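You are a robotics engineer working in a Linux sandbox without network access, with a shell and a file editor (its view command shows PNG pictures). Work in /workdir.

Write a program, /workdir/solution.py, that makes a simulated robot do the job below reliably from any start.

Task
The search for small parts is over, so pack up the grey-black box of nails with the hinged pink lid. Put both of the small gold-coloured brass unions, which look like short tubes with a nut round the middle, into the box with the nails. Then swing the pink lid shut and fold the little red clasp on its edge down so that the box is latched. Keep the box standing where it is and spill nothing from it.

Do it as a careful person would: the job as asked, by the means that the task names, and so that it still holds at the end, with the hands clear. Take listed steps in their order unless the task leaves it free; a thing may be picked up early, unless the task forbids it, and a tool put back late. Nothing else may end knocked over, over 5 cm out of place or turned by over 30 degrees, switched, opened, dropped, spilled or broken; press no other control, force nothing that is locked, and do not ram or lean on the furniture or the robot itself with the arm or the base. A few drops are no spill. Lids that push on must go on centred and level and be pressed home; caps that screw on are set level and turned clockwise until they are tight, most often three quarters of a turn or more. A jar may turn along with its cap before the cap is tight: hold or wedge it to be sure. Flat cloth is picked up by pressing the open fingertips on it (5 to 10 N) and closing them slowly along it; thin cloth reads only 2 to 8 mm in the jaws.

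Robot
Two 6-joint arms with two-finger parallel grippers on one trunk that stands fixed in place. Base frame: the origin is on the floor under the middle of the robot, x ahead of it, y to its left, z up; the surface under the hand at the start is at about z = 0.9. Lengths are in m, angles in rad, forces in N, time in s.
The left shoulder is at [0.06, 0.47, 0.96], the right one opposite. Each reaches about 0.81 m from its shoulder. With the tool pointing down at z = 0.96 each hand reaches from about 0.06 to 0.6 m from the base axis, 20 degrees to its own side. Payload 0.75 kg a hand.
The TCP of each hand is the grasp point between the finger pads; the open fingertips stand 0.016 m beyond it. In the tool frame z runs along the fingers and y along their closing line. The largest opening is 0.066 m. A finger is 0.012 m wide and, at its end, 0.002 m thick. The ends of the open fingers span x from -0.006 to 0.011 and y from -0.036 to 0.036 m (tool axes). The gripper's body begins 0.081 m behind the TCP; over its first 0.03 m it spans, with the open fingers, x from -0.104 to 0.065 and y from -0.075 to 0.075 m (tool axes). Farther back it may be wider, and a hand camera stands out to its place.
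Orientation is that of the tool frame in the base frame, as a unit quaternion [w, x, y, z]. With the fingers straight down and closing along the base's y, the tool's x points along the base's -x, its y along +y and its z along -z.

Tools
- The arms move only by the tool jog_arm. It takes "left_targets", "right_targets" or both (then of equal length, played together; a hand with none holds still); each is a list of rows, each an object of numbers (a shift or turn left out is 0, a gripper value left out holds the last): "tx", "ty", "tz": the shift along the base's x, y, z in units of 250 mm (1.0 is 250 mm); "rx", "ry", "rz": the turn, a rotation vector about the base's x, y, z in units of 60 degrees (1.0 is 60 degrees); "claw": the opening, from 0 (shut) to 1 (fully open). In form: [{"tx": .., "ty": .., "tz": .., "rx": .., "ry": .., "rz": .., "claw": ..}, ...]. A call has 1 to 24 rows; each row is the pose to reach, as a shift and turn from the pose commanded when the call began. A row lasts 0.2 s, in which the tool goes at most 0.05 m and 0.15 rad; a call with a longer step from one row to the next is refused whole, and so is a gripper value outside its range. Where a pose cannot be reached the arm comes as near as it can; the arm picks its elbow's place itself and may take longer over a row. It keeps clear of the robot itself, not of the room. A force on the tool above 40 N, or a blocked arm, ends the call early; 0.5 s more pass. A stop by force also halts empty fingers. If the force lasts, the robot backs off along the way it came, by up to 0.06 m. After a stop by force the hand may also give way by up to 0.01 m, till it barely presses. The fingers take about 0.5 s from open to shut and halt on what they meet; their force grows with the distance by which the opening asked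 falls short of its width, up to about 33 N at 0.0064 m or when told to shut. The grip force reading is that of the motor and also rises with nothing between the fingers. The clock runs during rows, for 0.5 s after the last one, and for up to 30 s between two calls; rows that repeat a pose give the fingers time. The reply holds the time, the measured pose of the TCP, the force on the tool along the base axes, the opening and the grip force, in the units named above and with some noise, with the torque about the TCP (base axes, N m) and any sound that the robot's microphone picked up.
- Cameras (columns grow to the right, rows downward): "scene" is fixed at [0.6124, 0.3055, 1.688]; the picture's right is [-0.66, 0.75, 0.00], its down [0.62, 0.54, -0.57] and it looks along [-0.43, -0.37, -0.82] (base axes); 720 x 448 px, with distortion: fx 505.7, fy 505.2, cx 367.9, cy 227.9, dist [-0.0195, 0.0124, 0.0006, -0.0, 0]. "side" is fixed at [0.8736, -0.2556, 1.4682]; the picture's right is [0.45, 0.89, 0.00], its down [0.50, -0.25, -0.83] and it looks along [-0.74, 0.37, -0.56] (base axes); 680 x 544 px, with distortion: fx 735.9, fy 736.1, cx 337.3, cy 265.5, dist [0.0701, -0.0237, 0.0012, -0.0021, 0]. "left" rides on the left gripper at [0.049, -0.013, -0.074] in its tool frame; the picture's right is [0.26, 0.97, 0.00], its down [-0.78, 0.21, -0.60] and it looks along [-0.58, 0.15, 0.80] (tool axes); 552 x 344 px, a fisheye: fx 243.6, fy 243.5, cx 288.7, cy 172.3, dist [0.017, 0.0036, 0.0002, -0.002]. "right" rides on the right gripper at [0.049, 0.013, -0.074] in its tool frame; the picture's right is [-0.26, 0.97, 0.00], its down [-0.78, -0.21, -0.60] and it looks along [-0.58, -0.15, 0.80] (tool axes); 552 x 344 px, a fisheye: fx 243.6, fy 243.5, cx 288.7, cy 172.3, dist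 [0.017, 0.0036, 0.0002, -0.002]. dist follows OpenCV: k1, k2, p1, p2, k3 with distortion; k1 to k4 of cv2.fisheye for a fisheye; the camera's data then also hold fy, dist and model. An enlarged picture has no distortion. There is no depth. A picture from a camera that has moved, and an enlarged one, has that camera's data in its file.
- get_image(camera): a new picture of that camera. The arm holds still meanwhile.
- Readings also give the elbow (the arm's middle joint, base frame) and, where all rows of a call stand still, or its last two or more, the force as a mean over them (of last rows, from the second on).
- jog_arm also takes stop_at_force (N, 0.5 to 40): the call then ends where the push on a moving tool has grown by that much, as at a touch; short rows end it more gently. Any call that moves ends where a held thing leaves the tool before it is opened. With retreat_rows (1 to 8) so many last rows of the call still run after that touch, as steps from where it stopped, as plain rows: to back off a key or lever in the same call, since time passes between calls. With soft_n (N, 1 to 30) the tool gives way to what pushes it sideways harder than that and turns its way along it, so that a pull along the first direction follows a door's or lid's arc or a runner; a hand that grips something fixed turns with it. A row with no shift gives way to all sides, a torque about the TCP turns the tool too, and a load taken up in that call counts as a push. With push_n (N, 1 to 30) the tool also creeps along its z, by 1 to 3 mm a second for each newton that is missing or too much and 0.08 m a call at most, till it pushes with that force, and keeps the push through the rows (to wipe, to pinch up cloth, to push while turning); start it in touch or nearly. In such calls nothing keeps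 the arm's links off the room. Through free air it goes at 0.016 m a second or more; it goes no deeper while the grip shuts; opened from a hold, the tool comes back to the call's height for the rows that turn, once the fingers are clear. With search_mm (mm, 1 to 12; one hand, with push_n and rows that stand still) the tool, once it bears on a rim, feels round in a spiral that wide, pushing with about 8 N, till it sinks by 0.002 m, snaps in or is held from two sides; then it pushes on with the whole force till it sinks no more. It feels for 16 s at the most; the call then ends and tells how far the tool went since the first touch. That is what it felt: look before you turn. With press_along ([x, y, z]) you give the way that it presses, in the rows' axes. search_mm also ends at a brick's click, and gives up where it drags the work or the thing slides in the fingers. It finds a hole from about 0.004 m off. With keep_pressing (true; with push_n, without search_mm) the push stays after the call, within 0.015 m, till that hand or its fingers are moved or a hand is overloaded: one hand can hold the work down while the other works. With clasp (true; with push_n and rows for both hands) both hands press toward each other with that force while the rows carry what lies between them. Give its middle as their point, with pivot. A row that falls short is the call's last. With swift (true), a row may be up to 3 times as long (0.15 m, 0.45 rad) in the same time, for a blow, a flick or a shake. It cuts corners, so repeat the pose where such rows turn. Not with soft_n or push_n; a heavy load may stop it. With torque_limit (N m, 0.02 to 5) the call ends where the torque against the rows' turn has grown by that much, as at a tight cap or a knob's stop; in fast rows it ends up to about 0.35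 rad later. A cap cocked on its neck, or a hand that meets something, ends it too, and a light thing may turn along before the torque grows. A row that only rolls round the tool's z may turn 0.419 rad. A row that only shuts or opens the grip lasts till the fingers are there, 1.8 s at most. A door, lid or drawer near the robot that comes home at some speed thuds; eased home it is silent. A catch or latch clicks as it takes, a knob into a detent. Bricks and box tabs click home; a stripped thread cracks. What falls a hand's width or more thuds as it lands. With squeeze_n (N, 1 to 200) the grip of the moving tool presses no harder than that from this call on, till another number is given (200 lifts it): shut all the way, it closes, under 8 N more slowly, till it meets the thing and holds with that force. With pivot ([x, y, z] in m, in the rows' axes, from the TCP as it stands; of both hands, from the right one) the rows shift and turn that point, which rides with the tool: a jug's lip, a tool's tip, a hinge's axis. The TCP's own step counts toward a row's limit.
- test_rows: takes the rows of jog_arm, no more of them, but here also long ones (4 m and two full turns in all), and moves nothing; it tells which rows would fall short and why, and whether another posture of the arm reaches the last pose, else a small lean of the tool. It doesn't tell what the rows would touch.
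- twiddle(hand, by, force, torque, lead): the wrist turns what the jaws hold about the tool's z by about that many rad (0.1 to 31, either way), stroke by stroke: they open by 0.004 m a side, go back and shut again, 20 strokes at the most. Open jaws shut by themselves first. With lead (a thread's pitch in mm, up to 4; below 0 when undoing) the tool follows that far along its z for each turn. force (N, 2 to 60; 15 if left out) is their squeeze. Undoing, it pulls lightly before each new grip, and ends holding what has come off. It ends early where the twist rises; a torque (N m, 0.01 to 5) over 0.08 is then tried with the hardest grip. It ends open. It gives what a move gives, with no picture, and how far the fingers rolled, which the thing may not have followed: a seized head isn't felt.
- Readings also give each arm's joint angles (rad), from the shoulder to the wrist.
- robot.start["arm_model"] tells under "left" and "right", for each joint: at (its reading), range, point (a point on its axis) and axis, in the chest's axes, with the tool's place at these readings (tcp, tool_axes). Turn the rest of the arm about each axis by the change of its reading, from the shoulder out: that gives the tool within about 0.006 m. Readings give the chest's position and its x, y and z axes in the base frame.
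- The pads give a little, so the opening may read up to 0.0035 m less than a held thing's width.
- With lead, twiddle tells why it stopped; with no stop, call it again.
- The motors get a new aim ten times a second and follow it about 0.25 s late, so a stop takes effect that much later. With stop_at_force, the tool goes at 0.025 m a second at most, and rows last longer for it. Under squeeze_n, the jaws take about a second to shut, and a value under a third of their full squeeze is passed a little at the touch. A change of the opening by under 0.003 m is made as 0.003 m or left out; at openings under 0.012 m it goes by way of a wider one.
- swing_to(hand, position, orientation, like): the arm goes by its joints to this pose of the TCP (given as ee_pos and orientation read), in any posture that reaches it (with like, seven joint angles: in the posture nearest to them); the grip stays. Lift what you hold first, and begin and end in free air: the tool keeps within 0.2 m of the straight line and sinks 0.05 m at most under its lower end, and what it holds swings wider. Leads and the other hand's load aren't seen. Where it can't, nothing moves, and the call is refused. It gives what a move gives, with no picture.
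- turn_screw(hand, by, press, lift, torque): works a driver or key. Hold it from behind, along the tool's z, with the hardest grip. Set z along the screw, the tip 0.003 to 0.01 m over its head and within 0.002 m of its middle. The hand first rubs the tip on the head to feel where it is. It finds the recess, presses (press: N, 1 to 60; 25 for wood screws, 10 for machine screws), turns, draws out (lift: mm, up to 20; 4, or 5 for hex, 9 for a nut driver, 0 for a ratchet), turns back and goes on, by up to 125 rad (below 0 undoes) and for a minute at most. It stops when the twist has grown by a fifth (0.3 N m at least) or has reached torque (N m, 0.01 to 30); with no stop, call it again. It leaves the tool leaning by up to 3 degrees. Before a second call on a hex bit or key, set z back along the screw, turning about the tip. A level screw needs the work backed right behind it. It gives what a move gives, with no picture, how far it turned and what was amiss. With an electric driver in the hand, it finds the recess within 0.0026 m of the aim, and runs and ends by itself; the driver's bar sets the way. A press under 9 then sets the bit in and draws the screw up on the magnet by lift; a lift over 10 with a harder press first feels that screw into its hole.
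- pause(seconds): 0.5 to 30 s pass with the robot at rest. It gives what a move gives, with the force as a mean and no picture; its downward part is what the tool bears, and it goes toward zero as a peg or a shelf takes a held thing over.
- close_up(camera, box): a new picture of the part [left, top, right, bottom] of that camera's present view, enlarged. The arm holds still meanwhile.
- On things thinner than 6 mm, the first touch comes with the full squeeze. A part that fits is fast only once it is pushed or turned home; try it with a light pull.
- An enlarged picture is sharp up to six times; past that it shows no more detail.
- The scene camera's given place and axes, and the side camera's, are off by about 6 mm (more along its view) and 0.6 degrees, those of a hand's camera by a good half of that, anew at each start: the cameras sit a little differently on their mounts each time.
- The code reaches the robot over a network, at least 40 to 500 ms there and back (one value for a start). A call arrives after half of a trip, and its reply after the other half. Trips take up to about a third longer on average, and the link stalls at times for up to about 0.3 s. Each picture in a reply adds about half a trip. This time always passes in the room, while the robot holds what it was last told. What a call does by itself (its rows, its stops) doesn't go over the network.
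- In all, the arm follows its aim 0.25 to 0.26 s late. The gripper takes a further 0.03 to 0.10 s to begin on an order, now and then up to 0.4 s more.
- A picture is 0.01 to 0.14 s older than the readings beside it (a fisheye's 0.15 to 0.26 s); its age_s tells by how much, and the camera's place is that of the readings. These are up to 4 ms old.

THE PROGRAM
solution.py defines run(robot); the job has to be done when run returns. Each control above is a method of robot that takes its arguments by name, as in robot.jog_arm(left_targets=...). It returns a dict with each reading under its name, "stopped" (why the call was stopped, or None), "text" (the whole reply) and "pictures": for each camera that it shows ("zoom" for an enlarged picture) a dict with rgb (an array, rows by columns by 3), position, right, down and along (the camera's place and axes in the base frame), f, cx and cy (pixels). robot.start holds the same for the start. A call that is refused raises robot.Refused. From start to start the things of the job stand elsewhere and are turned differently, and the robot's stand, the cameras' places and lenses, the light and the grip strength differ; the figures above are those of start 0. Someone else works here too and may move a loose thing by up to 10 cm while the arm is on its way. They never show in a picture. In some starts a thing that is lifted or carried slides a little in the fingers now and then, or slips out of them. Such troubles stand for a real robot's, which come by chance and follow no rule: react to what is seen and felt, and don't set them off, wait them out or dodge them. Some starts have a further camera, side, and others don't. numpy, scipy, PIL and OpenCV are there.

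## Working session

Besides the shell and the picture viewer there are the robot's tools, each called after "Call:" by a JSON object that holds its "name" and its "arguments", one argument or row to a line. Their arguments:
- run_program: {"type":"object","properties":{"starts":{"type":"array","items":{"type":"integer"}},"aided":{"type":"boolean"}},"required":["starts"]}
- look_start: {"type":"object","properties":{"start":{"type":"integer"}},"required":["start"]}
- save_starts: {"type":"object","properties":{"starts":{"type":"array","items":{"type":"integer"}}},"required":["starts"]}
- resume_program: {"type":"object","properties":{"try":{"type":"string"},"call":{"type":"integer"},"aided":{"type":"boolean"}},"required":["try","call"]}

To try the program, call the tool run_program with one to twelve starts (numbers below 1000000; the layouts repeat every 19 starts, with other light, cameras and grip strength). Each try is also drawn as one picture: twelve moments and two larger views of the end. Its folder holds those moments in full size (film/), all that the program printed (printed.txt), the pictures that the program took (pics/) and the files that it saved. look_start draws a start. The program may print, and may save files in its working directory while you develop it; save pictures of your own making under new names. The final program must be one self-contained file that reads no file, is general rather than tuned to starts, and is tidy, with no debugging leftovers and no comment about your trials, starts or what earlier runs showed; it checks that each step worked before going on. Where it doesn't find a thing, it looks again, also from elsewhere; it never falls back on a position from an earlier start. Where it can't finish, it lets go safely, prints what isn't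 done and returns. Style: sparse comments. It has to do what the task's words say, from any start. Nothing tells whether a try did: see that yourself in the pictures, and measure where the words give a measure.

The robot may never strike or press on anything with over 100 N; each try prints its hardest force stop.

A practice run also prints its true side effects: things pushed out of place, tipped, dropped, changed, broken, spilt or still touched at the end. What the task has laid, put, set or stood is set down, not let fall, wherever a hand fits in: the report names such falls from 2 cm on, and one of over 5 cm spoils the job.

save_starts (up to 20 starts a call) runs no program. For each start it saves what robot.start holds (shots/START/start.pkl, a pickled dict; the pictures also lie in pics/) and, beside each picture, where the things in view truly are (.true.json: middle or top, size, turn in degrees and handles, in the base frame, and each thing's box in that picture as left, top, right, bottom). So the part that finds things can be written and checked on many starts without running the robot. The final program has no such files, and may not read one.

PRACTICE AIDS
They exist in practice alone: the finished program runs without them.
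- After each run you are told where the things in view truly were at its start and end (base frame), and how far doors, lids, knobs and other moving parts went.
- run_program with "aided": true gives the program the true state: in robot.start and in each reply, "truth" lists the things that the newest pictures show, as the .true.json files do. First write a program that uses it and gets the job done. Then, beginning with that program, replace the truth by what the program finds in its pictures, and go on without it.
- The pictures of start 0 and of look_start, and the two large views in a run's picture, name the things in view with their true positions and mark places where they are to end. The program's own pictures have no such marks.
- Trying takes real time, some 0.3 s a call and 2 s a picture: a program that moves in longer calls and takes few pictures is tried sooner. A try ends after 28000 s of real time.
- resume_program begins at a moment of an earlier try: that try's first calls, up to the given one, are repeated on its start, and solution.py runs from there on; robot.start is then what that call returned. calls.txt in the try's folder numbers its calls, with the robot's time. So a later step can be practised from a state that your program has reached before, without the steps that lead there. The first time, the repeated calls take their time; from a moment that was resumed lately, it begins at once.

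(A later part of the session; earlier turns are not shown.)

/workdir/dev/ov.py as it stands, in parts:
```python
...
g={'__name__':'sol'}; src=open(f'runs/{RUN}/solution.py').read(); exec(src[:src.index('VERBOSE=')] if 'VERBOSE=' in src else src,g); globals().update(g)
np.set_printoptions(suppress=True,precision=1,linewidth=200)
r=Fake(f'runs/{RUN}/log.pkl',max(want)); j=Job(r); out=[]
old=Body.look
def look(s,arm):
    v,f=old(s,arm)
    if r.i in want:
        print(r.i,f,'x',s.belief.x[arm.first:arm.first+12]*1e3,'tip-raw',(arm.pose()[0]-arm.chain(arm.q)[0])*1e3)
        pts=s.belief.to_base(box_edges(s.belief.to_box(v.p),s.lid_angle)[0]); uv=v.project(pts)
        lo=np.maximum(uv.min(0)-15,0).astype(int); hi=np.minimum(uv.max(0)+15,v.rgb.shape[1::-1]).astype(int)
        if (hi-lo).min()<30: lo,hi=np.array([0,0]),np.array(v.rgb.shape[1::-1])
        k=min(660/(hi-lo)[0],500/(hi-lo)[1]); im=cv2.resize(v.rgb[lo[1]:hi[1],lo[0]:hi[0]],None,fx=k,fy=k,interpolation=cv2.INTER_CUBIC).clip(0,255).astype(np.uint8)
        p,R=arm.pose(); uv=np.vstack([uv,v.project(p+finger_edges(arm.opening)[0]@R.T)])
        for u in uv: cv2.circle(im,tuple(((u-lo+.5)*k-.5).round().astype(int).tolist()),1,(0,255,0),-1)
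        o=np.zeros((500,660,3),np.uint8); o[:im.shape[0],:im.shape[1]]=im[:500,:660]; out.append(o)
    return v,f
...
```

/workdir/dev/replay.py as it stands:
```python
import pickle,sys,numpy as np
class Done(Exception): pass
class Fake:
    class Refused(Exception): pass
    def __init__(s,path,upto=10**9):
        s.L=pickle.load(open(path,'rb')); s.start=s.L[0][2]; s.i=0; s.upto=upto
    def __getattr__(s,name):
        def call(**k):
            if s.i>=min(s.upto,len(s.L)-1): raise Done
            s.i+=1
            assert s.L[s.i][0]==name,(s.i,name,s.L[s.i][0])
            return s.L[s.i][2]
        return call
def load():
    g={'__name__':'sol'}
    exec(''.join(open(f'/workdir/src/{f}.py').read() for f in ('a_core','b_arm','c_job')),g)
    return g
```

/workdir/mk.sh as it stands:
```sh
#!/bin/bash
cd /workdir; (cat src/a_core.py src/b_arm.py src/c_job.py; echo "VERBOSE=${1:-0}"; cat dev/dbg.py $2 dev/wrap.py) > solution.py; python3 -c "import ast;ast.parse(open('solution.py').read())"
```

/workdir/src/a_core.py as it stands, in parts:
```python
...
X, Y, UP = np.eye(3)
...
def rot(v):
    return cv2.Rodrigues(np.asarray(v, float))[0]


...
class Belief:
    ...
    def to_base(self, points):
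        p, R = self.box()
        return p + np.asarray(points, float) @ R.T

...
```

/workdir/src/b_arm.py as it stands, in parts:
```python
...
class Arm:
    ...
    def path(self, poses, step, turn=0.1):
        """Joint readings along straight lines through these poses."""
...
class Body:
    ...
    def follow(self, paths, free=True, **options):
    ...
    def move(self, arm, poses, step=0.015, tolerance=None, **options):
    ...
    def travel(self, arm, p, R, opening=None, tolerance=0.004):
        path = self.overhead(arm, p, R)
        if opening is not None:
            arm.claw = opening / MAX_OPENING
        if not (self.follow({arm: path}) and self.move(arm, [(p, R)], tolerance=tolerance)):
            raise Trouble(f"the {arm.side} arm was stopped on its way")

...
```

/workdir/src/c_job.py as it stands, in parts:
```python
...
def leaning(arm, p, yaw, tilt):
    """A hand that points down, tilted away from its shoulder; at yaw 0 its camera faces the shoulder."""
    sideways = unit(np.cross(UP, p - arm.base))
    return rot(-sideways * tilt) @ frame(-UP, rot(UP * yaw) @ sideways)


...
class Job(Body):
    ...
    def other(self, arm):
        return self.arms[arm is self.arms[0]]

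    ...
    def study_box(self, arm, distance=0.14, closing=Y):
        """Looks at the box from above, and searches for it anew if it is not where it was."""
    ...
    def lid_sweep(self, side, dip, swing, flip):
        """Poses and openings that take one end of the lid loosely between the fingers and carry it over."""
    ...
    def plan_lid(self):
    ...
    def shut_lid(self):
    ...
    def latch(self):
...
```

Call:
{"name": "run_program", "arguments": {
  "starts": [12,5,17,4],
  "aided": true
}}

```text
start 12: the program ran to its end; ended at 225 s after 109 calls; force stops 0; side effects: none; picture: runs/029_start12/film.png
truly, at the start (base frame, m): brass union middle [0.276, 0.006, 0.906], turned 150.0 degrees; nail box middle [0.359, -0.08, 0.917], turned -90.0 degrees; brass union middle [0.407, -0.321, 0.906], turned 112.0 degrees; nail box lid middle [0.454, -0.08, 0.935], turned to 166.0 degrees (shut 0.0, open 166.0); nail box clasp middle [0.507, -0.08, 0.953], turned to 60.0 degrees (shut 0.0, open 60.0); rusty nail middle [0.343, -0.146, 0.91], turned -120.0 degrees; rusty nail middle [0.357, -0.145, 0.913], turned 116.0 degrees; rusty nail middle [0.332, -0.143, 0.906], turned -87.0 degrees; rusty nail middle [0.341, -0.144, 0.906], turned 91.0 degrees; rusty nail middle [0.337, -0.129, 0.91], turned -128.0 degrees; rusty nail middle [0.364, -0.142, 0.913], turned -69.0 degrees; rusty nail middle [0.355, -0.136, 0.909], turned 67.0 degrees; rusty nail middle [0.361, -0.141, 0.91], turned -104.0 degrees; rusty nail middle [0.375, -0.145, 0.912], turned 96.0 degrees; rusty nail middle [0.352, -0.14, 0.906], turned -84.0 degrees; rusty nail middle [0.347, -0.136, 0.906], turned -82.0 degrees
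truly, at the end (base frame, m): brass union middle [0.341, -0.009, 0.921], turned 179.0 degrees; nail box middle [0.362, -0.08, 0.917], turned -91.0 degrees; brass union middle [0.338, -0.146, 0.917], turned 2.0 degrees; nail box lid middle [0.363, -0.08, 0.946], turned to -0.0 degrees (shut 0.0, open 166.0); nail box clasp middle [0.315, -0.079, 0.933], turned to -0.0 degrees (shut 0.0, open 60.0); rusty nail middle [0.357, -0.145, 0.912], turned 119.0 degrees; rusty nail middle [0.343, -0.143, 0.906], turned 90.0 degrees; rusty nail middle [0.343, -0.143, 0.909], turned -126.0 degrees; rusty nail middle [0.334, -0.142, 0.906], turned -88.0 degrees; vice jaw middle [0.235, -0.7, 0.97], slid to 0.0 (shut 0.0, open 0.08); rusty nail middle [0.377, -0.145, 0.912], turned 96.0 degrees; rusty nail middle [0.365, -0.141, 0.912], turned -68.0 degrees; rusty nail middle [0.363, -0.141, 0.909], turned -106.0 degrees; rusty nail middle [0.357, -0.135, 0.909], turned 68.0 degrees; rusty nail middle [0.354, -0.14, 0.906], turned -85.0 degrees; rusty nail middle [0.388, -0.148, 0.912], turned -122.0 degrees
truly, parts that move: nail box lid turns from 0 (shut) to 166 (open) degrees: 166 at the start, -0 to 166 on the way, -0 at the end; nail box clasp turns from 0 (shut) to 60 (open) degrees: 60 at the start, -0 to 60 on the way, -0 at the end; vice jaw slides from 0 (shut) to 80 (open) mm: 0 at the start, 0 to 0 on the way, 0 at the end
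   LOOK FAILED r False [(53, 73, 0.7)] box [361.4 -85.7 900.6] -0.3
   N 40 [-4,-56,9] 66->44
[44] count_inside [array([-23.8, -65.5,  18. ])]
[68] count_inside [array([-23.4, -65.1,  18. ]), array([-22.6,  68.4,  18. ])]
   >> 79 ['heard: thud']
   N 85 [24,-66,13] 81->108
   N 86 [-1,6,16] 18->68
[88] clasp_angle 70
   N 95 [2,-4,9] 4->26
   >> 101 ['heard: click']
[108] clasp_angle 1
Both unions are in the box, and the box is shut and latched.
   N 109 [2,-61,10] 32->56

start 5: the program ran to its end; ended at 217 s after 112 calls; force stops 0; side effects: none; picture: runs/029_start5/film.png
truly, at the start (base frame, m): brass union middle [0.276, 0.144, 0.906], turned -33.0 degrees; nail box middle [0.359, -0.03, 0.917], turned -90.0 degrees; brass union middle [0.411, -0.196, 0.906], turned -94.0 degrees; nail box lid middle [0.454, -0.03, 0.935], turned to 166.0 degrees (shut 0.0, open 166.0); nail box clasp middle [0.507, -0.03, 0.953], turned to 60.0 degrees (shut 0.0, open 60.0); rusty nail middle [0.332, -0.093, 0.906], turned -87.0 degrees; rusty nail middle [0.343, -0.096, 0.91], turned -120.0 degrees; rusty nail middle [0.337, -0.079, 0.91], turned -128.0 degrees; rusty nail middle [0.341, -0.094, 0.906], turned 91.0 degrees; rusty nail middle [0.357, -0.095, 0.913], turned 116.0 degrees; rusty nail middle [0.339, 0.034, 0.914], turned -65.0 degrees; rusty nail middle [0.355, -0.086, 0.909], turned 67.0 degrees; rusty nail middle [0.364, -0.092, 0.913], turned -69.0 degrees; rusty nail middle [0.347, -0.086, 0.906], turned -82.0 degrees; rusty nail middle [0.343, 0.025, 0.917], turned -128.0 degrees; rusty nail middle [0.352, -0.09, 0.906], turned -84.0 degrees
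truly, at the end (base frame, m): brass union middle [0.346, 0.042, 0.921], turned -8.0 degrees; nail box middle [0.364, -0.031, 0.917], turned -92.0 degrees; brass union middle [0.34, -0.105, 0.913], turned -115.0 degrees; nail box lid middle [0.365, -0.031, 0.946], turned to -0.0 degrees (shut 0.0, open 166.0); nail box clasp middle [0.317, -0.029, 0.933], turned to -0.0 degrees (shut 0.0, open 60.0); vice jaw middle [0.234, -0.65, 0.97], slid to 0.0 (shut 0.0, open 0.08); vice screw bar middle [0.16, -0.65, 0.946], turned to 0.0 degrees (shut 0.0, open 200.0); rusty nail middle [0.357, -0.097, 0.912], turned 119.0 degrees; rusty nail middle [0.345, -0.094, 0.906], turned 90.0 degrees; rusty nail middle [0.377, -0.097, 0.912], turned 95.0 degrees; rusty nail middle [0.34, -0.092, 0.909], turned -140.0 degrees; rusty nail middle [0.332, -0.092, 0.906], turned -95.0 degrees; rusty nail middle [0.366, -0.093, 0.912], turned -68.0 degrees; rusty nail middle [0.364, -0.093, 0.906], turned 92.0 degrees; rusty nail middle [0.388, -0.099, 0.912], turned -123.0 degrees; rusty nail middle [0.363, -0.092, 0.909], turned -107.0 degrees
truly, parts that move: nail box lid turns from 0 (shut) to 166 (open) degrees: 166 at the start, -0 to 166 on the way, -0 at the end; nail box clasp turns from 0 (shut) to 60 (open) degrees: 60 at the start, -0 to 60 on the way, -0 at the end; vice jaw slides from 0 (shut) to 80 (open) mm: 0 at the start, 0 to 0 on the way, 0 at the end; vice screw bar turns from 0 (shut) to 200 (open) degrees: 0 at the start, 0 to 0 on the way, 0 at the end
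   N 35 [2,-61,10] 32->56
[39] count_inside [array([-23.1, -74.1,  18. ])]
[71] count_inside [array([-22.6, -71.1,  18. ]), array([-20.6,  71.4,  18. ])]
   >> 82 ['heard: thud']
   N 85 [-1,6,16] 18->64
   N 88 [24,-66,13] 81->108
[91] clasp_angle 70
   >> 104 ['heard: click']
[111] clasp_angle 1
Both unions are in the box, and the box is shut and latched.

start 17: the program ran to its end; ended at 235 s after 111 calls; force stops 0; side effects: nail tipped; picture: runs/029_start17/film.png
truly, at the start (base frame, m): brass union middle [0.276, 0.191, 0.906], turned 67.0 degrees; nail box middle [0.359, -0.03, 0.917], turned -90.0 degrees; brass union middle [0.381, -0.269, 0.906], turned -112.0 degrees; nail box lid middle [0.454, -0.03, 0.935], turned to 166.0 degrees (shut 0.0, open 166.0); nail box clasp middle [0.507, -0.03, 0.953], turned to 60.0 degrees (shut 0.0, open 60.0); rusty nail middle [0.339, 0.034, 0.914], turned -65.0 degrees; rusty nail middle [0.343, 0.025, 0.917], turned -128.0 degrees; rusty nail middle [0.359, 0.033, 0.916], turned 45.0 degrees; rusty nail middle [0.338, 0.03, 0.909], turned -124.0 degrees; rusty nail middle [0.328, 0.032, 0.906], turned -88.0 degrees; rusty nail middle [0.352, 0.03, 0.913], turned 120.0 degrees; rusty nail middle [0.349, 0.029, 0.91], turned 67.0 degrees; rusty nail middle [0.339, 0.03, 0.906], turned 93.0 degrees; rusty nail middle [0.366, 0.027, 0.913], turned -77.0 degrees; rusty nail middle [0.348, 0.027, 0.906], turned -85.0 degrees; rusty nail middle [0.358, 0.029, 0.909], turned -106.0 degrees
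truly, at the end (base frame, m): brass union middle [0.339, 0.04, 0.917], turned -174.0 degrees; nail box middle [0.363, -0.031, 0.917], turned -92.0 degrees; brass union middle [0.339, -0.103, 0.914], turned -123.0 degrees; nail box lid middle [0.364, -0.031, 0.946], turned to -0.0 degrees (shut 0.0, open 166.0); nail box clasp middle [0.316, -0.029, 0.933], turned to -0.0 degrees (shut 0.0, open 60.0); vice jaw middle [0.235, -0.65, 0.97], slid to 0.0 (shut 0.0, open 0.08); vice screw bar middle [0.16, -0.65, 0.946], turned to 0.0 degrees (shut 0.0, open 200.0); rusty nail middle [0.359, -0.096, 0.912], turned 117.0 degrees; rusty nail middle [0.343, -0.094, 0.906], turned 88.0 degrees; rusty nail middle [0.377, -0.096, 0.912], turned 96.0 degrees; rusty nail middle [0.334, -0.093, 0.906], turned -88.0 degrees; rusty nail middle [0.34, -0.091, 0.909], turned -140.0 degrees; rusty nail middle [0.367, -0.093, 0.913], turned -70.0 degrees; rusty nail middle [0.358, -0.089, 0.909], turned 70.0 degrees; rusty nail middle [0.388, -0.099, 0.912], turned -122.0 degrees; rusty nail middle [0.364, -0.092, 0.909], turned -105.0 degrees
truly, parts that move: nail box lid turns from 0 (shut) to 166 (open) degrees: 166 at the start, -0 to 166 on the way, -0 at the end; nail box clasp turns from 0 (shut) to 60 (open) degrees: 60 at the start, -0 to 60 on the way, -0 at the end; vice jaw slides from 0 (shut) to 80 (open) mm: 0 at the start, 0 to 0 on the way, 0 at the end; vice screw bar turns from 0 (shut) to 200 (open) degrees: 0 at the start, 0 to 0 on the way, 0 at the end
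   LOOK FAILED l False [(54, 85, 1.6)] box [360.2 -24.3 898.2] 0.6
[46] count_inside [array([-25.2,  70. ,  18. ])]
   N 66 [-4,-56,9] 66->95
[70] count_inside [array([-28.7,  68.9,  18. ]), array([-23.2, -71.6,  18. ])]
   >> 82 ['heard: thud']
   N 88 [24,-66,13] 81->109
   N 89 [-1,6,16] 18->69
[91] clasp_angle 70
   N 101 [2,-4,9] 4->26
   >> 103 ['heard: click']
   N 105 [-1,6,16] 18->48
[110] clasp_angle 1
Both unions are in the box, and the box is shut and latched.

start 4: the program ran to its end; ended at 256 s after 110 calls; force stops 0; side effects: nail tipped; nail tipped; picture: runs/029_start4/film.png
truly, at the start (base frame, m): brass union middle [0.434, 0.201, 0.906], turned -63.0 degrees; nail box middle [0.408, -0.08, 0.917], turned -90.0 degrees; brass union middle [0.403, -0.255, 0.906], turned -116.0 degrees; nail box lid middle [0.504, -0.08, 0.935], turned to 166.0 degrees (shut 0.0, open 166.0); nail box clasp middle [0.557, -0.08, 0.953], turned to 60.0 degrees (shut 0.0, open 60.0); rusty nail middle [0.382, -0.143, 0.906], turned -87.0 degrees; rusty nail middle [0.393, -0.146, 0.91], turned -120.0 degrees; rusty nail middle [0.387, -0.129, 0.91], turned -128.0 degrees; rusty nail middle [0.391, -0.144, 0.906], turned 91.0 degrees; rusty nail middle [0.407, -0.145, 0.913], turned 116.0 degrees; rusty nail middle [0.405, -0.136, 0.909], turned 67.0 degrees; rusty nail middle [0.414, -0.142, 0.913], turned -69.0 degrees; rusty nail middle [0.397, -0.136, 0.906], turned -82.0 degrees; rusty nail middle [0.401, -0.141, 0.906], turned -84.0 degrees; rusty nail middle [0.411, -0.141, 0.91], turned -104.0 degrees; rusty nail middle [0.425, -0.145, 0.912], turned 96.0 degrees
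truly, at the end (base frame, m): brass union middle [0.392, 0.009, 0.912], turned -88.0 degrees; nail box middle [0.412, -0.076, 0.917], turned -89.0 degrees; brass union middle [0.392, -0.148, 0.914], turned -126.0 degrees; nail box lid middle [0.413, -0.076, 0.946], turned to -0.0 degrees (shut 0.0, open 166.0); nail box clasp middle [0.365, -0.077, 0.933], turned to -0.0 degrees (shut 0.0, open 60.0); vice jaw middle [0.284, -0.7, 0.97], slid to 0.0 (shut 0.0, open 0.08); rusty nail middle [0.408, -0.145, 0.912], turned 123.0 degrees; rusty nail middle [0.385, -0.14, 0.906], turned -85.0 degrees; rusty nail middle [0.396, -0.14, 0.906], turned 93.0 degrees; vice screw bar middle [0.21, -0.7, 0.946], turned to 0.0 degrees (shut 0.0, open 200.0); rusty nail middle [0.391, -0.137, 0.909], turned -135.0 degrees; rusty nail middle [0.409, -0.134, 0.909], turned 78.0 degrees; rusty nail middle [0.428, -0.141, 0.912], turned 98.0 degrees; rusty nail middle [0.415, -0.138, 0.906], turned 96.0 degrees; rusty nail middle [0.405, -0.137, 0.906], turned -82.0 degrees; rusty nail middle [0.417, -0.136, 0.912], turned -65.0 degrees
truly, parts that move: nail box lid turns from 0 (shut) to 166 (open) degrees: 166 at the start, -0 to 166 on the way, -0 at the end; nail box clasp turns from 0 (shut) to 60 (open) degrees: 60 at the start, -0 to 60 on the way, -0 at the end; vice jaw slides from 0 (shut) to 80 (open) mm: 0 at the start, 0 to 0 on the way, 0 at the end; vice screw bar turns from 0 (shut) to 200 (open) degrees: 0 at the start, 0 to 0 on the way, 0 at the end
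[39] count_inside [array([-24.1, -69.6,  18. ])]
   N 64 [0,63,16] 4->43
[68] count_inside [array([-23.9, -67. ,  18. ]), array([-22.4,  85.3,  18. ])]
   N 78 [24,-66,13] 81->108 [2,-61,10] 32->56
   >> 80 ['heard: thud']
   N 83 [-1,6,16] 18->172
[88] clasp_angle 70
   >> 102 ['heard: click']
[109] clasp_angle 1
Both unions are in the box, and the box is shut and latched.
```

```bash
cd /workdir; cat > dev/x_st.py <<'E'
STATE='/workdir/runs/017_start18/state_shut_lid_63.pkl'
def peek(job,tag):
    T=job.robot.log[-1][2]['truth']; b=[t for t in T if t['name']=='nail box'][0]; R=rot(UP*np.radians(b['yaw']+90)); o=[]
    for t in T:
        p=(np.array(t['centre'])-[*b['centre'][:2],0.9])@R
        if 'disc' in t['name'] or t['name']=='rusty nail' and np.linalg.norm(p-[-0.002,0.007,0.015])<0.005 and abs(t['yaw']+115)<15: o.append((t['name'][:4],(p*1e3).round().astype(int).tolist(),t['tilt']))
    print(tag,'t',job.robot.log[-1][2].get('time'),[t['now'] for t in T if t['name']=='nail box lid'],b['centre'][:2],o)
def _track(*a): pass
def stage(job):
    plan=job.plan_lid(); arm=plan[0]; job.study_box(arm); other=job.other(arm)
    poses,openings,outward=job.lid_sweep(*plan[1:])
    p, R = poses[0]
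    job.travel(arm, p + 0.045 * outward + 0.015 * UP, R, openings[0], 0.003)
    t=job.belief.to_base([-0.02,0.02,0.05])
    job.travel(other,t,leaning(other,t,0,0.65),0.0)
    peek(job,'before')
    job.robot.pause(seconds=20); peek(job,'idle')
    job.move(arm, [(p + 0.02 * outward, R)], 0.008, 0.002); peek(job,'near')
    job.move(arm, [(p, R)], 0.004); peek(job,'under')
    for i in range(1,70,7):
        job.follow({arm: arm.path(poses[i:i + 7], 1, 1)}, claws=openings[i:i + 7], squeeze_n=8); peek(job,i)
        if i==8:
            for k in range(2): job.robot.pause(seconds=15); peek(job,'pause')
E
./mk.sh 0 dev/x_st.py
```

```text
(no output)
```

Call:
{"name": "resume_program", "arguments": {
  "try": "017_start18",
  "call": 63,
  "aided": true
}}

```text
start 18: the program ran to its end; ended at 259 s after 24 calls; force stops 0; side effects: nail tipped; nail box lid is still touched; picture: runs/030_start18/film.png
truly, at the start (base frame, m): brass union middle [0.543, 0.136, 0.906], turned 24.0 degrees; nail box middle [0.409, -0.08, 0.917], turned -90.0 degrees; brass union middle [0.441, -0.314, 0.906], turned -34.0 degrees; nail box lid middle [0.504, -0.08, 0.935], turned to 166.0 degrees (shut 0.0, open 166.0); nail box clasp middle [0.557, -0.08, 0.953], turned to 60.0 degrees (shut 0.0, open 60.0); rusty nail middle [0.382, -0.143, 0.906], turned -87.0 degrees; rusty nail middle [0.393, -0.146, 0.91], turned -120.0 degrees; rusty nail middle [0.391, -0.144, 0.906], turned 91.0 degrees; rusty nail middle [0.387, -0.129, 0.91], turned -128.0 degrees; rusty nail middle [0.407, -0.145, 0.913], turned 116.0 degrees; rusty nail middle [0.389, -0.016, 0.914], turned -65.0 degrees; rusty nail middle [0.393, -0.025, 0.917], turned -128.0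 degrees; rusty nail middle [0.405, -0.136, 0.909], turned 67.0 degrees; rusty nail middle [0.378, -0.018, 0.906], turned -88.0 degrees; rusty nail middle [0.397, -0.136, 0.906], turned -82.0 degrees; rusty nail middle [0.414, -0.142, 0.913], turned -69.0 degrees
truly, at the end (base frame, m): brass union middle [0.398, -0.005, 0.92], turned 9.0 degrees; nail box middle [0.408, -0.078, 0.917], turned -89.0 degrees; brass union middle [0.428, -0.148, 0.922], turned -35.0 degrees; nail box lid middle [0.459, -0.077, 0.983], turned to 80.3 degrees (shut 0.0, open 166.0); nail box clasp middle [0.445, -0.077, 1.037], turned to 60.0 degrees (shut 0.0, open 60.0); rusty nail middle [0.406, -0.069, 0.914], turned -110.0 degrees; rusty nail middle [0.395, -0.022, 0.919], turned -127.0 degrees; blue plastic disc middle [0.416, -0.059, 0.913], turned -77.0 degrees; rusty nail middle [0.39, -0.075, 0.909], turned 74.0 degrees; rusty nail middle [0.393, -0.081, 0.912], turned 102.0 degrees; rusty nail middle [0.404, -0.08, 0.912], turned -78.0 degrees; rusty nail middle [0.414, -0.07, 0.912], turned 118.0 degrees; rusty nail middle [0.388, -0.078, 0.906], turned -83.0 degrees; rusty nail middle [0.399, -0.08, 0.909], turned -100.0 degrees; rusty nail middle [0.402, -0.018, 0.913], turned 120.0 degrees; rusty nail middle [0.397, -0.018, 0.91], turned 68.0 degrees
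truly, parts that move: nail box lid turns from 0 (shut) to 166 (open) degrees: 166 at the start, 80.3 to 166 on the way, 80.3 at the end; nail box clasp turns from 0 (shut) to 60 (open) degrees: 60 at the start, 60 to 60 on the way, 60 at the end; vice jaw slides from 0 (shut) to 80 (open) mm: 0 at the start, 0 to 0 on the way, 0 at the end; vice screw bar turns from 0 (shut) to 200 (open) degrees: 0 at the start, 0 to 0 on the way, 0 at the end
   T 64 lid 166.0; clasp 60.0
[67] look r True [(67, 68, 0.1), (141, 149, 0.9)] box [407.  -82.  900.2] 0.1
before t 175.0 [166.0] [0.408, -0.08] [('blue', [7, 16, 19], 15), ('rust', [0, 6, 15], 18)]
idle t 196.1 [166.0] [0.408, -0.08] [('blue', [7, 16, 19], 15), ('rust', [0, 6, 15], 18)]
near t 198.2 [166.0] [0.408, -0.08] [('blue', [7, 16, 19], 15), ('rust', [0, 6, 15], 18)]
under t 200.5 [166.0] [0.408, -0.08] [('blue', [7, 16, 19], 15), ('rust', [0, 6, 15], 18)]
   T 76 nion [-1,0,0];  box [1,1,0]; nion [2,1,0]; lid 161.4; disc [0,1,-1]
1 t 203.3 [161.4] [0.409, -0.079] [('blue', [6, 16, 18], 13), ('rust', [-1, 6, 15], 18)]
   T 77 nion [0,1,0];  box [0,0,0]; nion [0,1,0]; lid 152.3; disc [-2,2,-1]; ROLL [55]
8 t 205.9 [152.3] [0.409, -0.079] [('blue', [4, 18, 17], 17), ('rust', [-3, 8, 15], 73)]
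   T 78 nion [1,1,0]; nion [1,-1,0]; lid 148.7; disc [2,0,-3]; ROLL [8, 6, 3, 3]
pause t 221.9 [148.7] [0.409, -0.079] [('rust', [-4, 9, 15], 81), ('blue', [6, 18, 14], 22)]
   T 79 nion [0,0,-1]; nion [2,0,0]; lid 146.7; disc [1,1,-1]; ROLL [3]
pause t 237.8 [146.7] [0.409, -0.079] [('rust', [-3, 9, 14], 78), ('blue', [7, 19, 13], 20)]
   T 80 nion [-1,0,0];  box [0,1,0]; nion [0,1,0]; lid 141.9; disc [0,1,0]
15 t 240.5 [141.9] [0.409, -0.078] [('rust', [-3, 8, 14], 77), ('blue', [7, 19, 13], 20)]
   T 81 nion [0,1,0];  box [-1,0,0]; lid 133.9
22 t 243.2 [133.9] [0.408, -0.078] [('rust', [-3, 9, 14], 77), ('blue', [8, 19, 13], 20)]
   T 82 lid 125.2
29 t 245.8 [125.2] [0.408, -0.078] [('rust', [-3, 9, 14], 77), ('blue', [8, 19, 13], 20)]
   T 83 nion [1,0,-1]; lid 114.9
36 t 248.5 [114.9] [0.408, -0.078] [('rust', [-3, 9, 14], 77), ('blue', [8, 19, 13], 20)]
   T 84 lid 106.7
43 t 251.0 [106.7] [0.408, -0.078] [('rust', [-3, 9, 14], 77), ('blue', [8, 19, 13], 20)]
   T 85 lid 95.9
50 t 253.6 [95.9] [0.408, -0.078] [('rust', [-3, 9, 14], 77), ('blue', [8, 19, 13], 20)]
   T 86 lid 86.8; ROLL [5, 3]
57 t 256.3 [86.8] [0.408, -0.078] [('rust', [-3, 9, 14], 77), ('blue', [8, 19, 13], 20)]
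   T 87 lid 80.3
64 t 259.0 [80.3] [0.408, -0.078] [('rust', [-2, 9, 14], 77), ('blue', [8, 19, 13], 20)]
```

```bash
cd /workdir && cat > dev/x_st.py <<'E'
STATE='/workdir/runs/017_start18/state_shut_lid_63.pkl'
SWEEP=5.9
CREEP=0.003
def stage(job):
    arms=job.arms; job.arms=arms[:1]; plan=job.plan_lid(); job.arms=arms; print(plan[1:])
    job.plan_lid=lambda:plan
    job.shut_lid(); job.latch()
E
./mk.sh -1 dev/x_st.py; sed -i 's/abs(t\[.tilt.\]-r\[3\])>20/abs(t["tilt"]-r[3])>(20 if abs(r[2]-18)>0 else 2)/' dev/wrap.py; ./mk.sh -1 dev/x_st.py
```

```text
(no output)
```

Call:
{"name": "resume_program", "arguments": {
  "try": "017_start18",
  "call": 63,
  "aided": true
}}

```text
start 18: the program ran to its end; ended at 250 s after 38 calls; force stops 0; side effects: nail tipped; picture: runs/031_start18/film.png
truly, at the start (base frame, m): brass union middle [0.543, 0.136, 0.906], turned 24.0 degrees; nail box middle [0.409, -0.08, 0.917], turned -90.0 degrees; brass union middle [0.441, -0.314, 0.906], turned -34.0 degrees; nail box lid middle [0.504, -0.08, 0.935], turned to 166.0 degrees (shut 0.0, open 166.0); nail box clasp middle [0.557, -0.08, 0.953], turned to 60.0 degrees (shut 0.0, open 60.0); rusty nail middle [0.382, -0.143, 0.906], turned -87.0 degrees; rusty nail middle [0.393, -0.146, 0.91], turned -120.0 degrees; rusty nail middle [0.391, -0.144, 0.906], turned 91.0 degrees; rusty nail middle [0.387, -0.129, 0.91], turned -128.0 degrees; rusty nail middle [0.407, -0.145, 0.913], turned 116.0 degrees; rusty nail middle [0.389, -0.016, 0.914], turned -65.0 degrees; rusty nail middle [0.393, -0.025, 0.917], turned -128.0 degrees; rusty nail middle [0.405, -0.136, 0.909], turned 67.0 degrees; rusty nail middle [0.378, -0.018, 0.906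], turned -88.0 degrees; rusty nail middle [0.397, -0.136, 0.906], turned -82.0 degrees; rusty nail middle [0.414, -0.142, 0.913], turned -69.0 degrees
truly, at the end (base frame, m): brass union middle [0.406, -0.007, 0.92], turned 7.0 degrees; nail box middle [0.414, -0.08, 0.917], turned -91.0 degrees; brass union middle [0.441, -0.153, 0.917], turned -18.0 degrees; nail box lid middle [0.415, -0.08, 0.946], turned to -0.0 degrees (shut 0.0, open 166.0); nail box clasp middle [0.367, -0.08, 0.933], turned to -0.0 degrees (shut 0.0, open 60.0); rusty nail middle [0.398, -0.083, 0.912], turned 101.0 degrees; rusty nail middle [0.411, -0.072, 0.914], turned -112.0 degrees; rusty nail middle [0.395, -0.077, 0.909], turned 70.0 degrees; rusty nail middle [0.409, -0.083, 0.912], turned -80.0 degrees; rusty nail middle [0.384, -0.083, 0.906], turned 88.0 degrees; rusty nail middle [0.398, -0.085, 0.908], turned 78.0 degrees; rusty nail middle [0.393, -0.079, 0.906], turned -85.0 degrees; blue plastic disc middle [0.419, -0.06, 0.914], turned -81.0 degrees; rusty nail middle [0.419, -0.073, 0.912], turned 116.0 degrees; rusty nail middle [0.402, -0.023, 0.92], turned -128.0 degrees; rusty nail middle [0.391, -0.129, 0.91], turned -129.0 degrees
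truly, parts that move: nail box lid turns from 0 (shut) to 166 (open) degrees: 166 at the start, -0 to 166 on the way, -0 at the end; nail box clasp turns from 0 (shut) to 60 (open) degrees: 60 at the start, -0 to 60 on the way, -0 at the end; vice jaw slides from 0 (shut) to 80 (open) mm: 0 at the start, 0 to 0 on the way, 0 at the end; vice screw bar turns from 0 (shut) to 200 (open) degrees: 0 at the start, 0 to 0 on the way, 0 at the end
(1, 0.75, 0, 1)
   N 64 [-16,55,17] 4->47
   >> 74 ['heard: thud']
   N 81 [-1,6,16] 18->73
[83] clasp_angle 70
   N 89 [-1,6,16] 18->68
   N 90 [-1,6,16] 18->55
   >> 94 ['heard: click']
   N 96 [-1,6,16] 18->51
[101] clasp_angle 1
```

```bash
cd /workdir && cat > dev/nails2.py <<'E'
import pickle,sys,numpy as np
def tracks(run):
    L=pickle.load(open(f'runs/{run}/log.pkl','rb')); tr=[]
    for i,l in enumerate(L):
        T=l[2].get('truth')
        if not T: continue
        b=[t for t in T if t['name']=='nail box']
        if not b: continue
        b=b[0]; a=np.radians(b['yaw']+90); R=np.array([[np.cos(a),-np.sin(a),0],[np.sin(a),np.cos(a),0],[0,0,1]]); used=set()
        for t in T:
            if t['name']!='rusty nail': continue
            p=(np.array(t['centre'])-[*b['centre'][:2],0.9])@R; yaw=t['yaw']-b['yaw']-90
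            d=lambda k:np.linalg.norm(tr[k][-1][1]-p)+4e-4*abs((tr[k][-1][2]-yaw+180)%360-180)+1*(tr[k][0][4]!=t['size'][0])+1*(k in used)
            k=min(range(len(tr)),key=d,default=None)
            if k is None or d(k)>0.012: tr.append([]); k=len(tr)-1
            used.add(k); tr[k].append((i,p,yaw,t['tilt'],t['size'][0]))
    return tr
for run in sys.argv[1:]:
    print(run)
    for t in tracks(run):
        if abs(t[0][3]-t[-1][3])>15 or 30<t[-1][3] and t[0][0]>3:
            f=lambda e:f"@{e[0]} {(e[1]*1e3).round().astype(int).tolist()} y{e[2]:.0f} t{e[3]}"
            print('  ',f(t[0]),'->',f(t[-1]))
E
python3 dev/nails2.py 031_start18 030_start18 029_start17 029_start4 029_start5
```

```text
031_start18
   @80 [-16, -65, 10] y-120 t47 -> @80 [-16, -65, 10] y-120 t47
   @80 [6, -62, 12] y-69 t177 -> @80 [6, -62, 12] y-69 t177
   @80 [-4, -56, 9] y67 t59 -> @80 [-4, -56, 9] y67 t59
   @80 [2, -61, 9] y-105 t39 -> @80 [2, -61, 9] y-105 t39
   @81 [-2, 8, 15] y-116 t73 -> @101 [-3, 8, 14] y-111 t51
   @85 [-21, -48, 10] y-128 t88 -> @101 [-22, -49, 10] y-128 t88
030_start18
   @64 [-15, -66, 10] y-120 t47 -> @64 [-15, -66, 10] y-120 t47
   @64 [6, -62, 12] y-69 t177 -> @70 [6, -62, 12] y-69 t177
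   @64 [-3, -56, 9] y67 t62 -> @64 [-3, -56, 9] y67 t62
   @65 [0, 6, 15] y-119 t18 -> @87 [-2, 9, 14] y-111 t77
   @65 [-21, -49, 10] y-128 t88 -> @67 [-21, -49, 10] y-128 t88
   @68 [25, -66, 13] y-129 t84 -> @70 [25, -66, 13] y-129 t84
   @68 [21, -54, 14] y64 t95 -> @70 [21, -54, 14] y64 t95
   @68 [3, -61, 9] y-104 t37 -> @68 [3, -61, 9] y-104 t37
029_start17
   @1 [24, -66, 13] y-130 t81 -> @111 [27, -67, 12] y-120 t109
   @1 [2, -61, 10] y-104 t32 -> @111 [3, -61, 9] y-103 t16
   @10 [-4, -56, 9] y67 t66 -> @111 [-3, -58, 9] y72 t94
   @11 [-22, -49, 10] y-128 t88 -> @110 [-21, -49, 10] y-128 t88
   @42 [-21, 58, 14] y-142 t105 -> @87 [-22, 58, 14] y-142 t105
   @44 [0, 6, 16] y-119 t18 -> @110 [-2, 9, 14] y-112 t48
   @66 [-20, -62, 9] y-136 t46 -> @111 [-21, -61, 9] y-138 t47
   @89 [2, -4, 9] y77 t3 -> @102 [3, -3, 9] y75 t25
029_start4
   @0 [3, -61, 10] y-104 t32 -> @85 [2, -61, 9] y-104 t56
   @4 [1, 63, 16] y45 t4 -> @68 [-1, 65, 16] y42 t43
   @20 [25, -66, 13] y-130 t81 -> @82 [26, -67, 12] y-125 t108
   @21 [21, -53, 13] y68 t118 -> @85 [21, -53, 13] y70 t117
   @35 [-21, -61, 9] y-138 t47 -> @110 [-22, -61, 9] y-136 t47
   @37 [0, 6, 16] y-119 t18 -> @103 [-5, 9, 15] y-112 t161
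   @37 [8, 6, 14] y115 t13 -> @109 [4, 8, 12] y115 t31
   @65 [-28, 43, 11] y-105 t113 -> @109 [-30, 43, 11] y-105 t112
   @104 [-3, 11, 12] y-92 t152 -> @109 [-3, 11, 12] y-92 t153
029_start5
   @1 [24, -66, 13] y-130 t81 -> @112 [26, -67, 12] y-121 t108
   @1 [2, -61, 10] y-104 t32 -> @112 [1, -61, 9] y-105 t54
   @20 [20, -53, 13] y68 t118 -> @31 [20, -53, 13] y68 t118
   @35 [-21, -62, 9] y-134 t46 -> @112 [-22, -62, 9] y-138 t46
   @69 [-1, 6, 16] y-119 t18 -> @111 [-3, 9, 14] y-113 t51
```

```bash
cd /workdir && sed -i 's/^def look(s,arm):/def look(s,arm,*a):/; s/v,f=old(s,arm)/v,f=old(s,arm,*a)/' dev/ov.py && sed -i "s/^np.set_printoptions/SWEEP=5.9; CREEP=0.003; g.update(SWEEP=5.9,CREEP=0.003)\nnp.set_printoptions/" dev/ov.py && grep -n get_image runs/029_start12/calls.txt | head -14 | tr '\n' ' '; echo; grep -n get_image runs/029_start17/calls.txt | head -14| tr '\n' ' '
```

```text
2:2 2.8 s get_image 3:3 3.1 s get_image 6:6 9.5 s get_image 9:9 15.9 s get_image 13:13 25.4 s get_image 16:16 30.6 s get_image 18:18 34.9 s get_image 19:19 35.1 s get_image 22:22 38.9 s get_image 25:25 45.3 s get_image 32:32 63.6 s get_image 36:36 71.7 s get_image 38:38 77.1 s get_image 44:44 86.7 s get_image 
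2:2 3.9 s get_image 3:3 4.1 s get_image 6:6 10.1 s get_image 9:9 15.9 s get_image 13:13 25.3 s get_image 16:16 31.2 s get_image 18:18 35.7 s get_image 19:19 35.9 s get_image 22:22 40.3 s get_image 25:25 46.2 s get_image 34:34 64.9 s get_image 38:38 73.6 s get_image 40:40 80.3 s get_image 46:46 91.3 s get_image 
```

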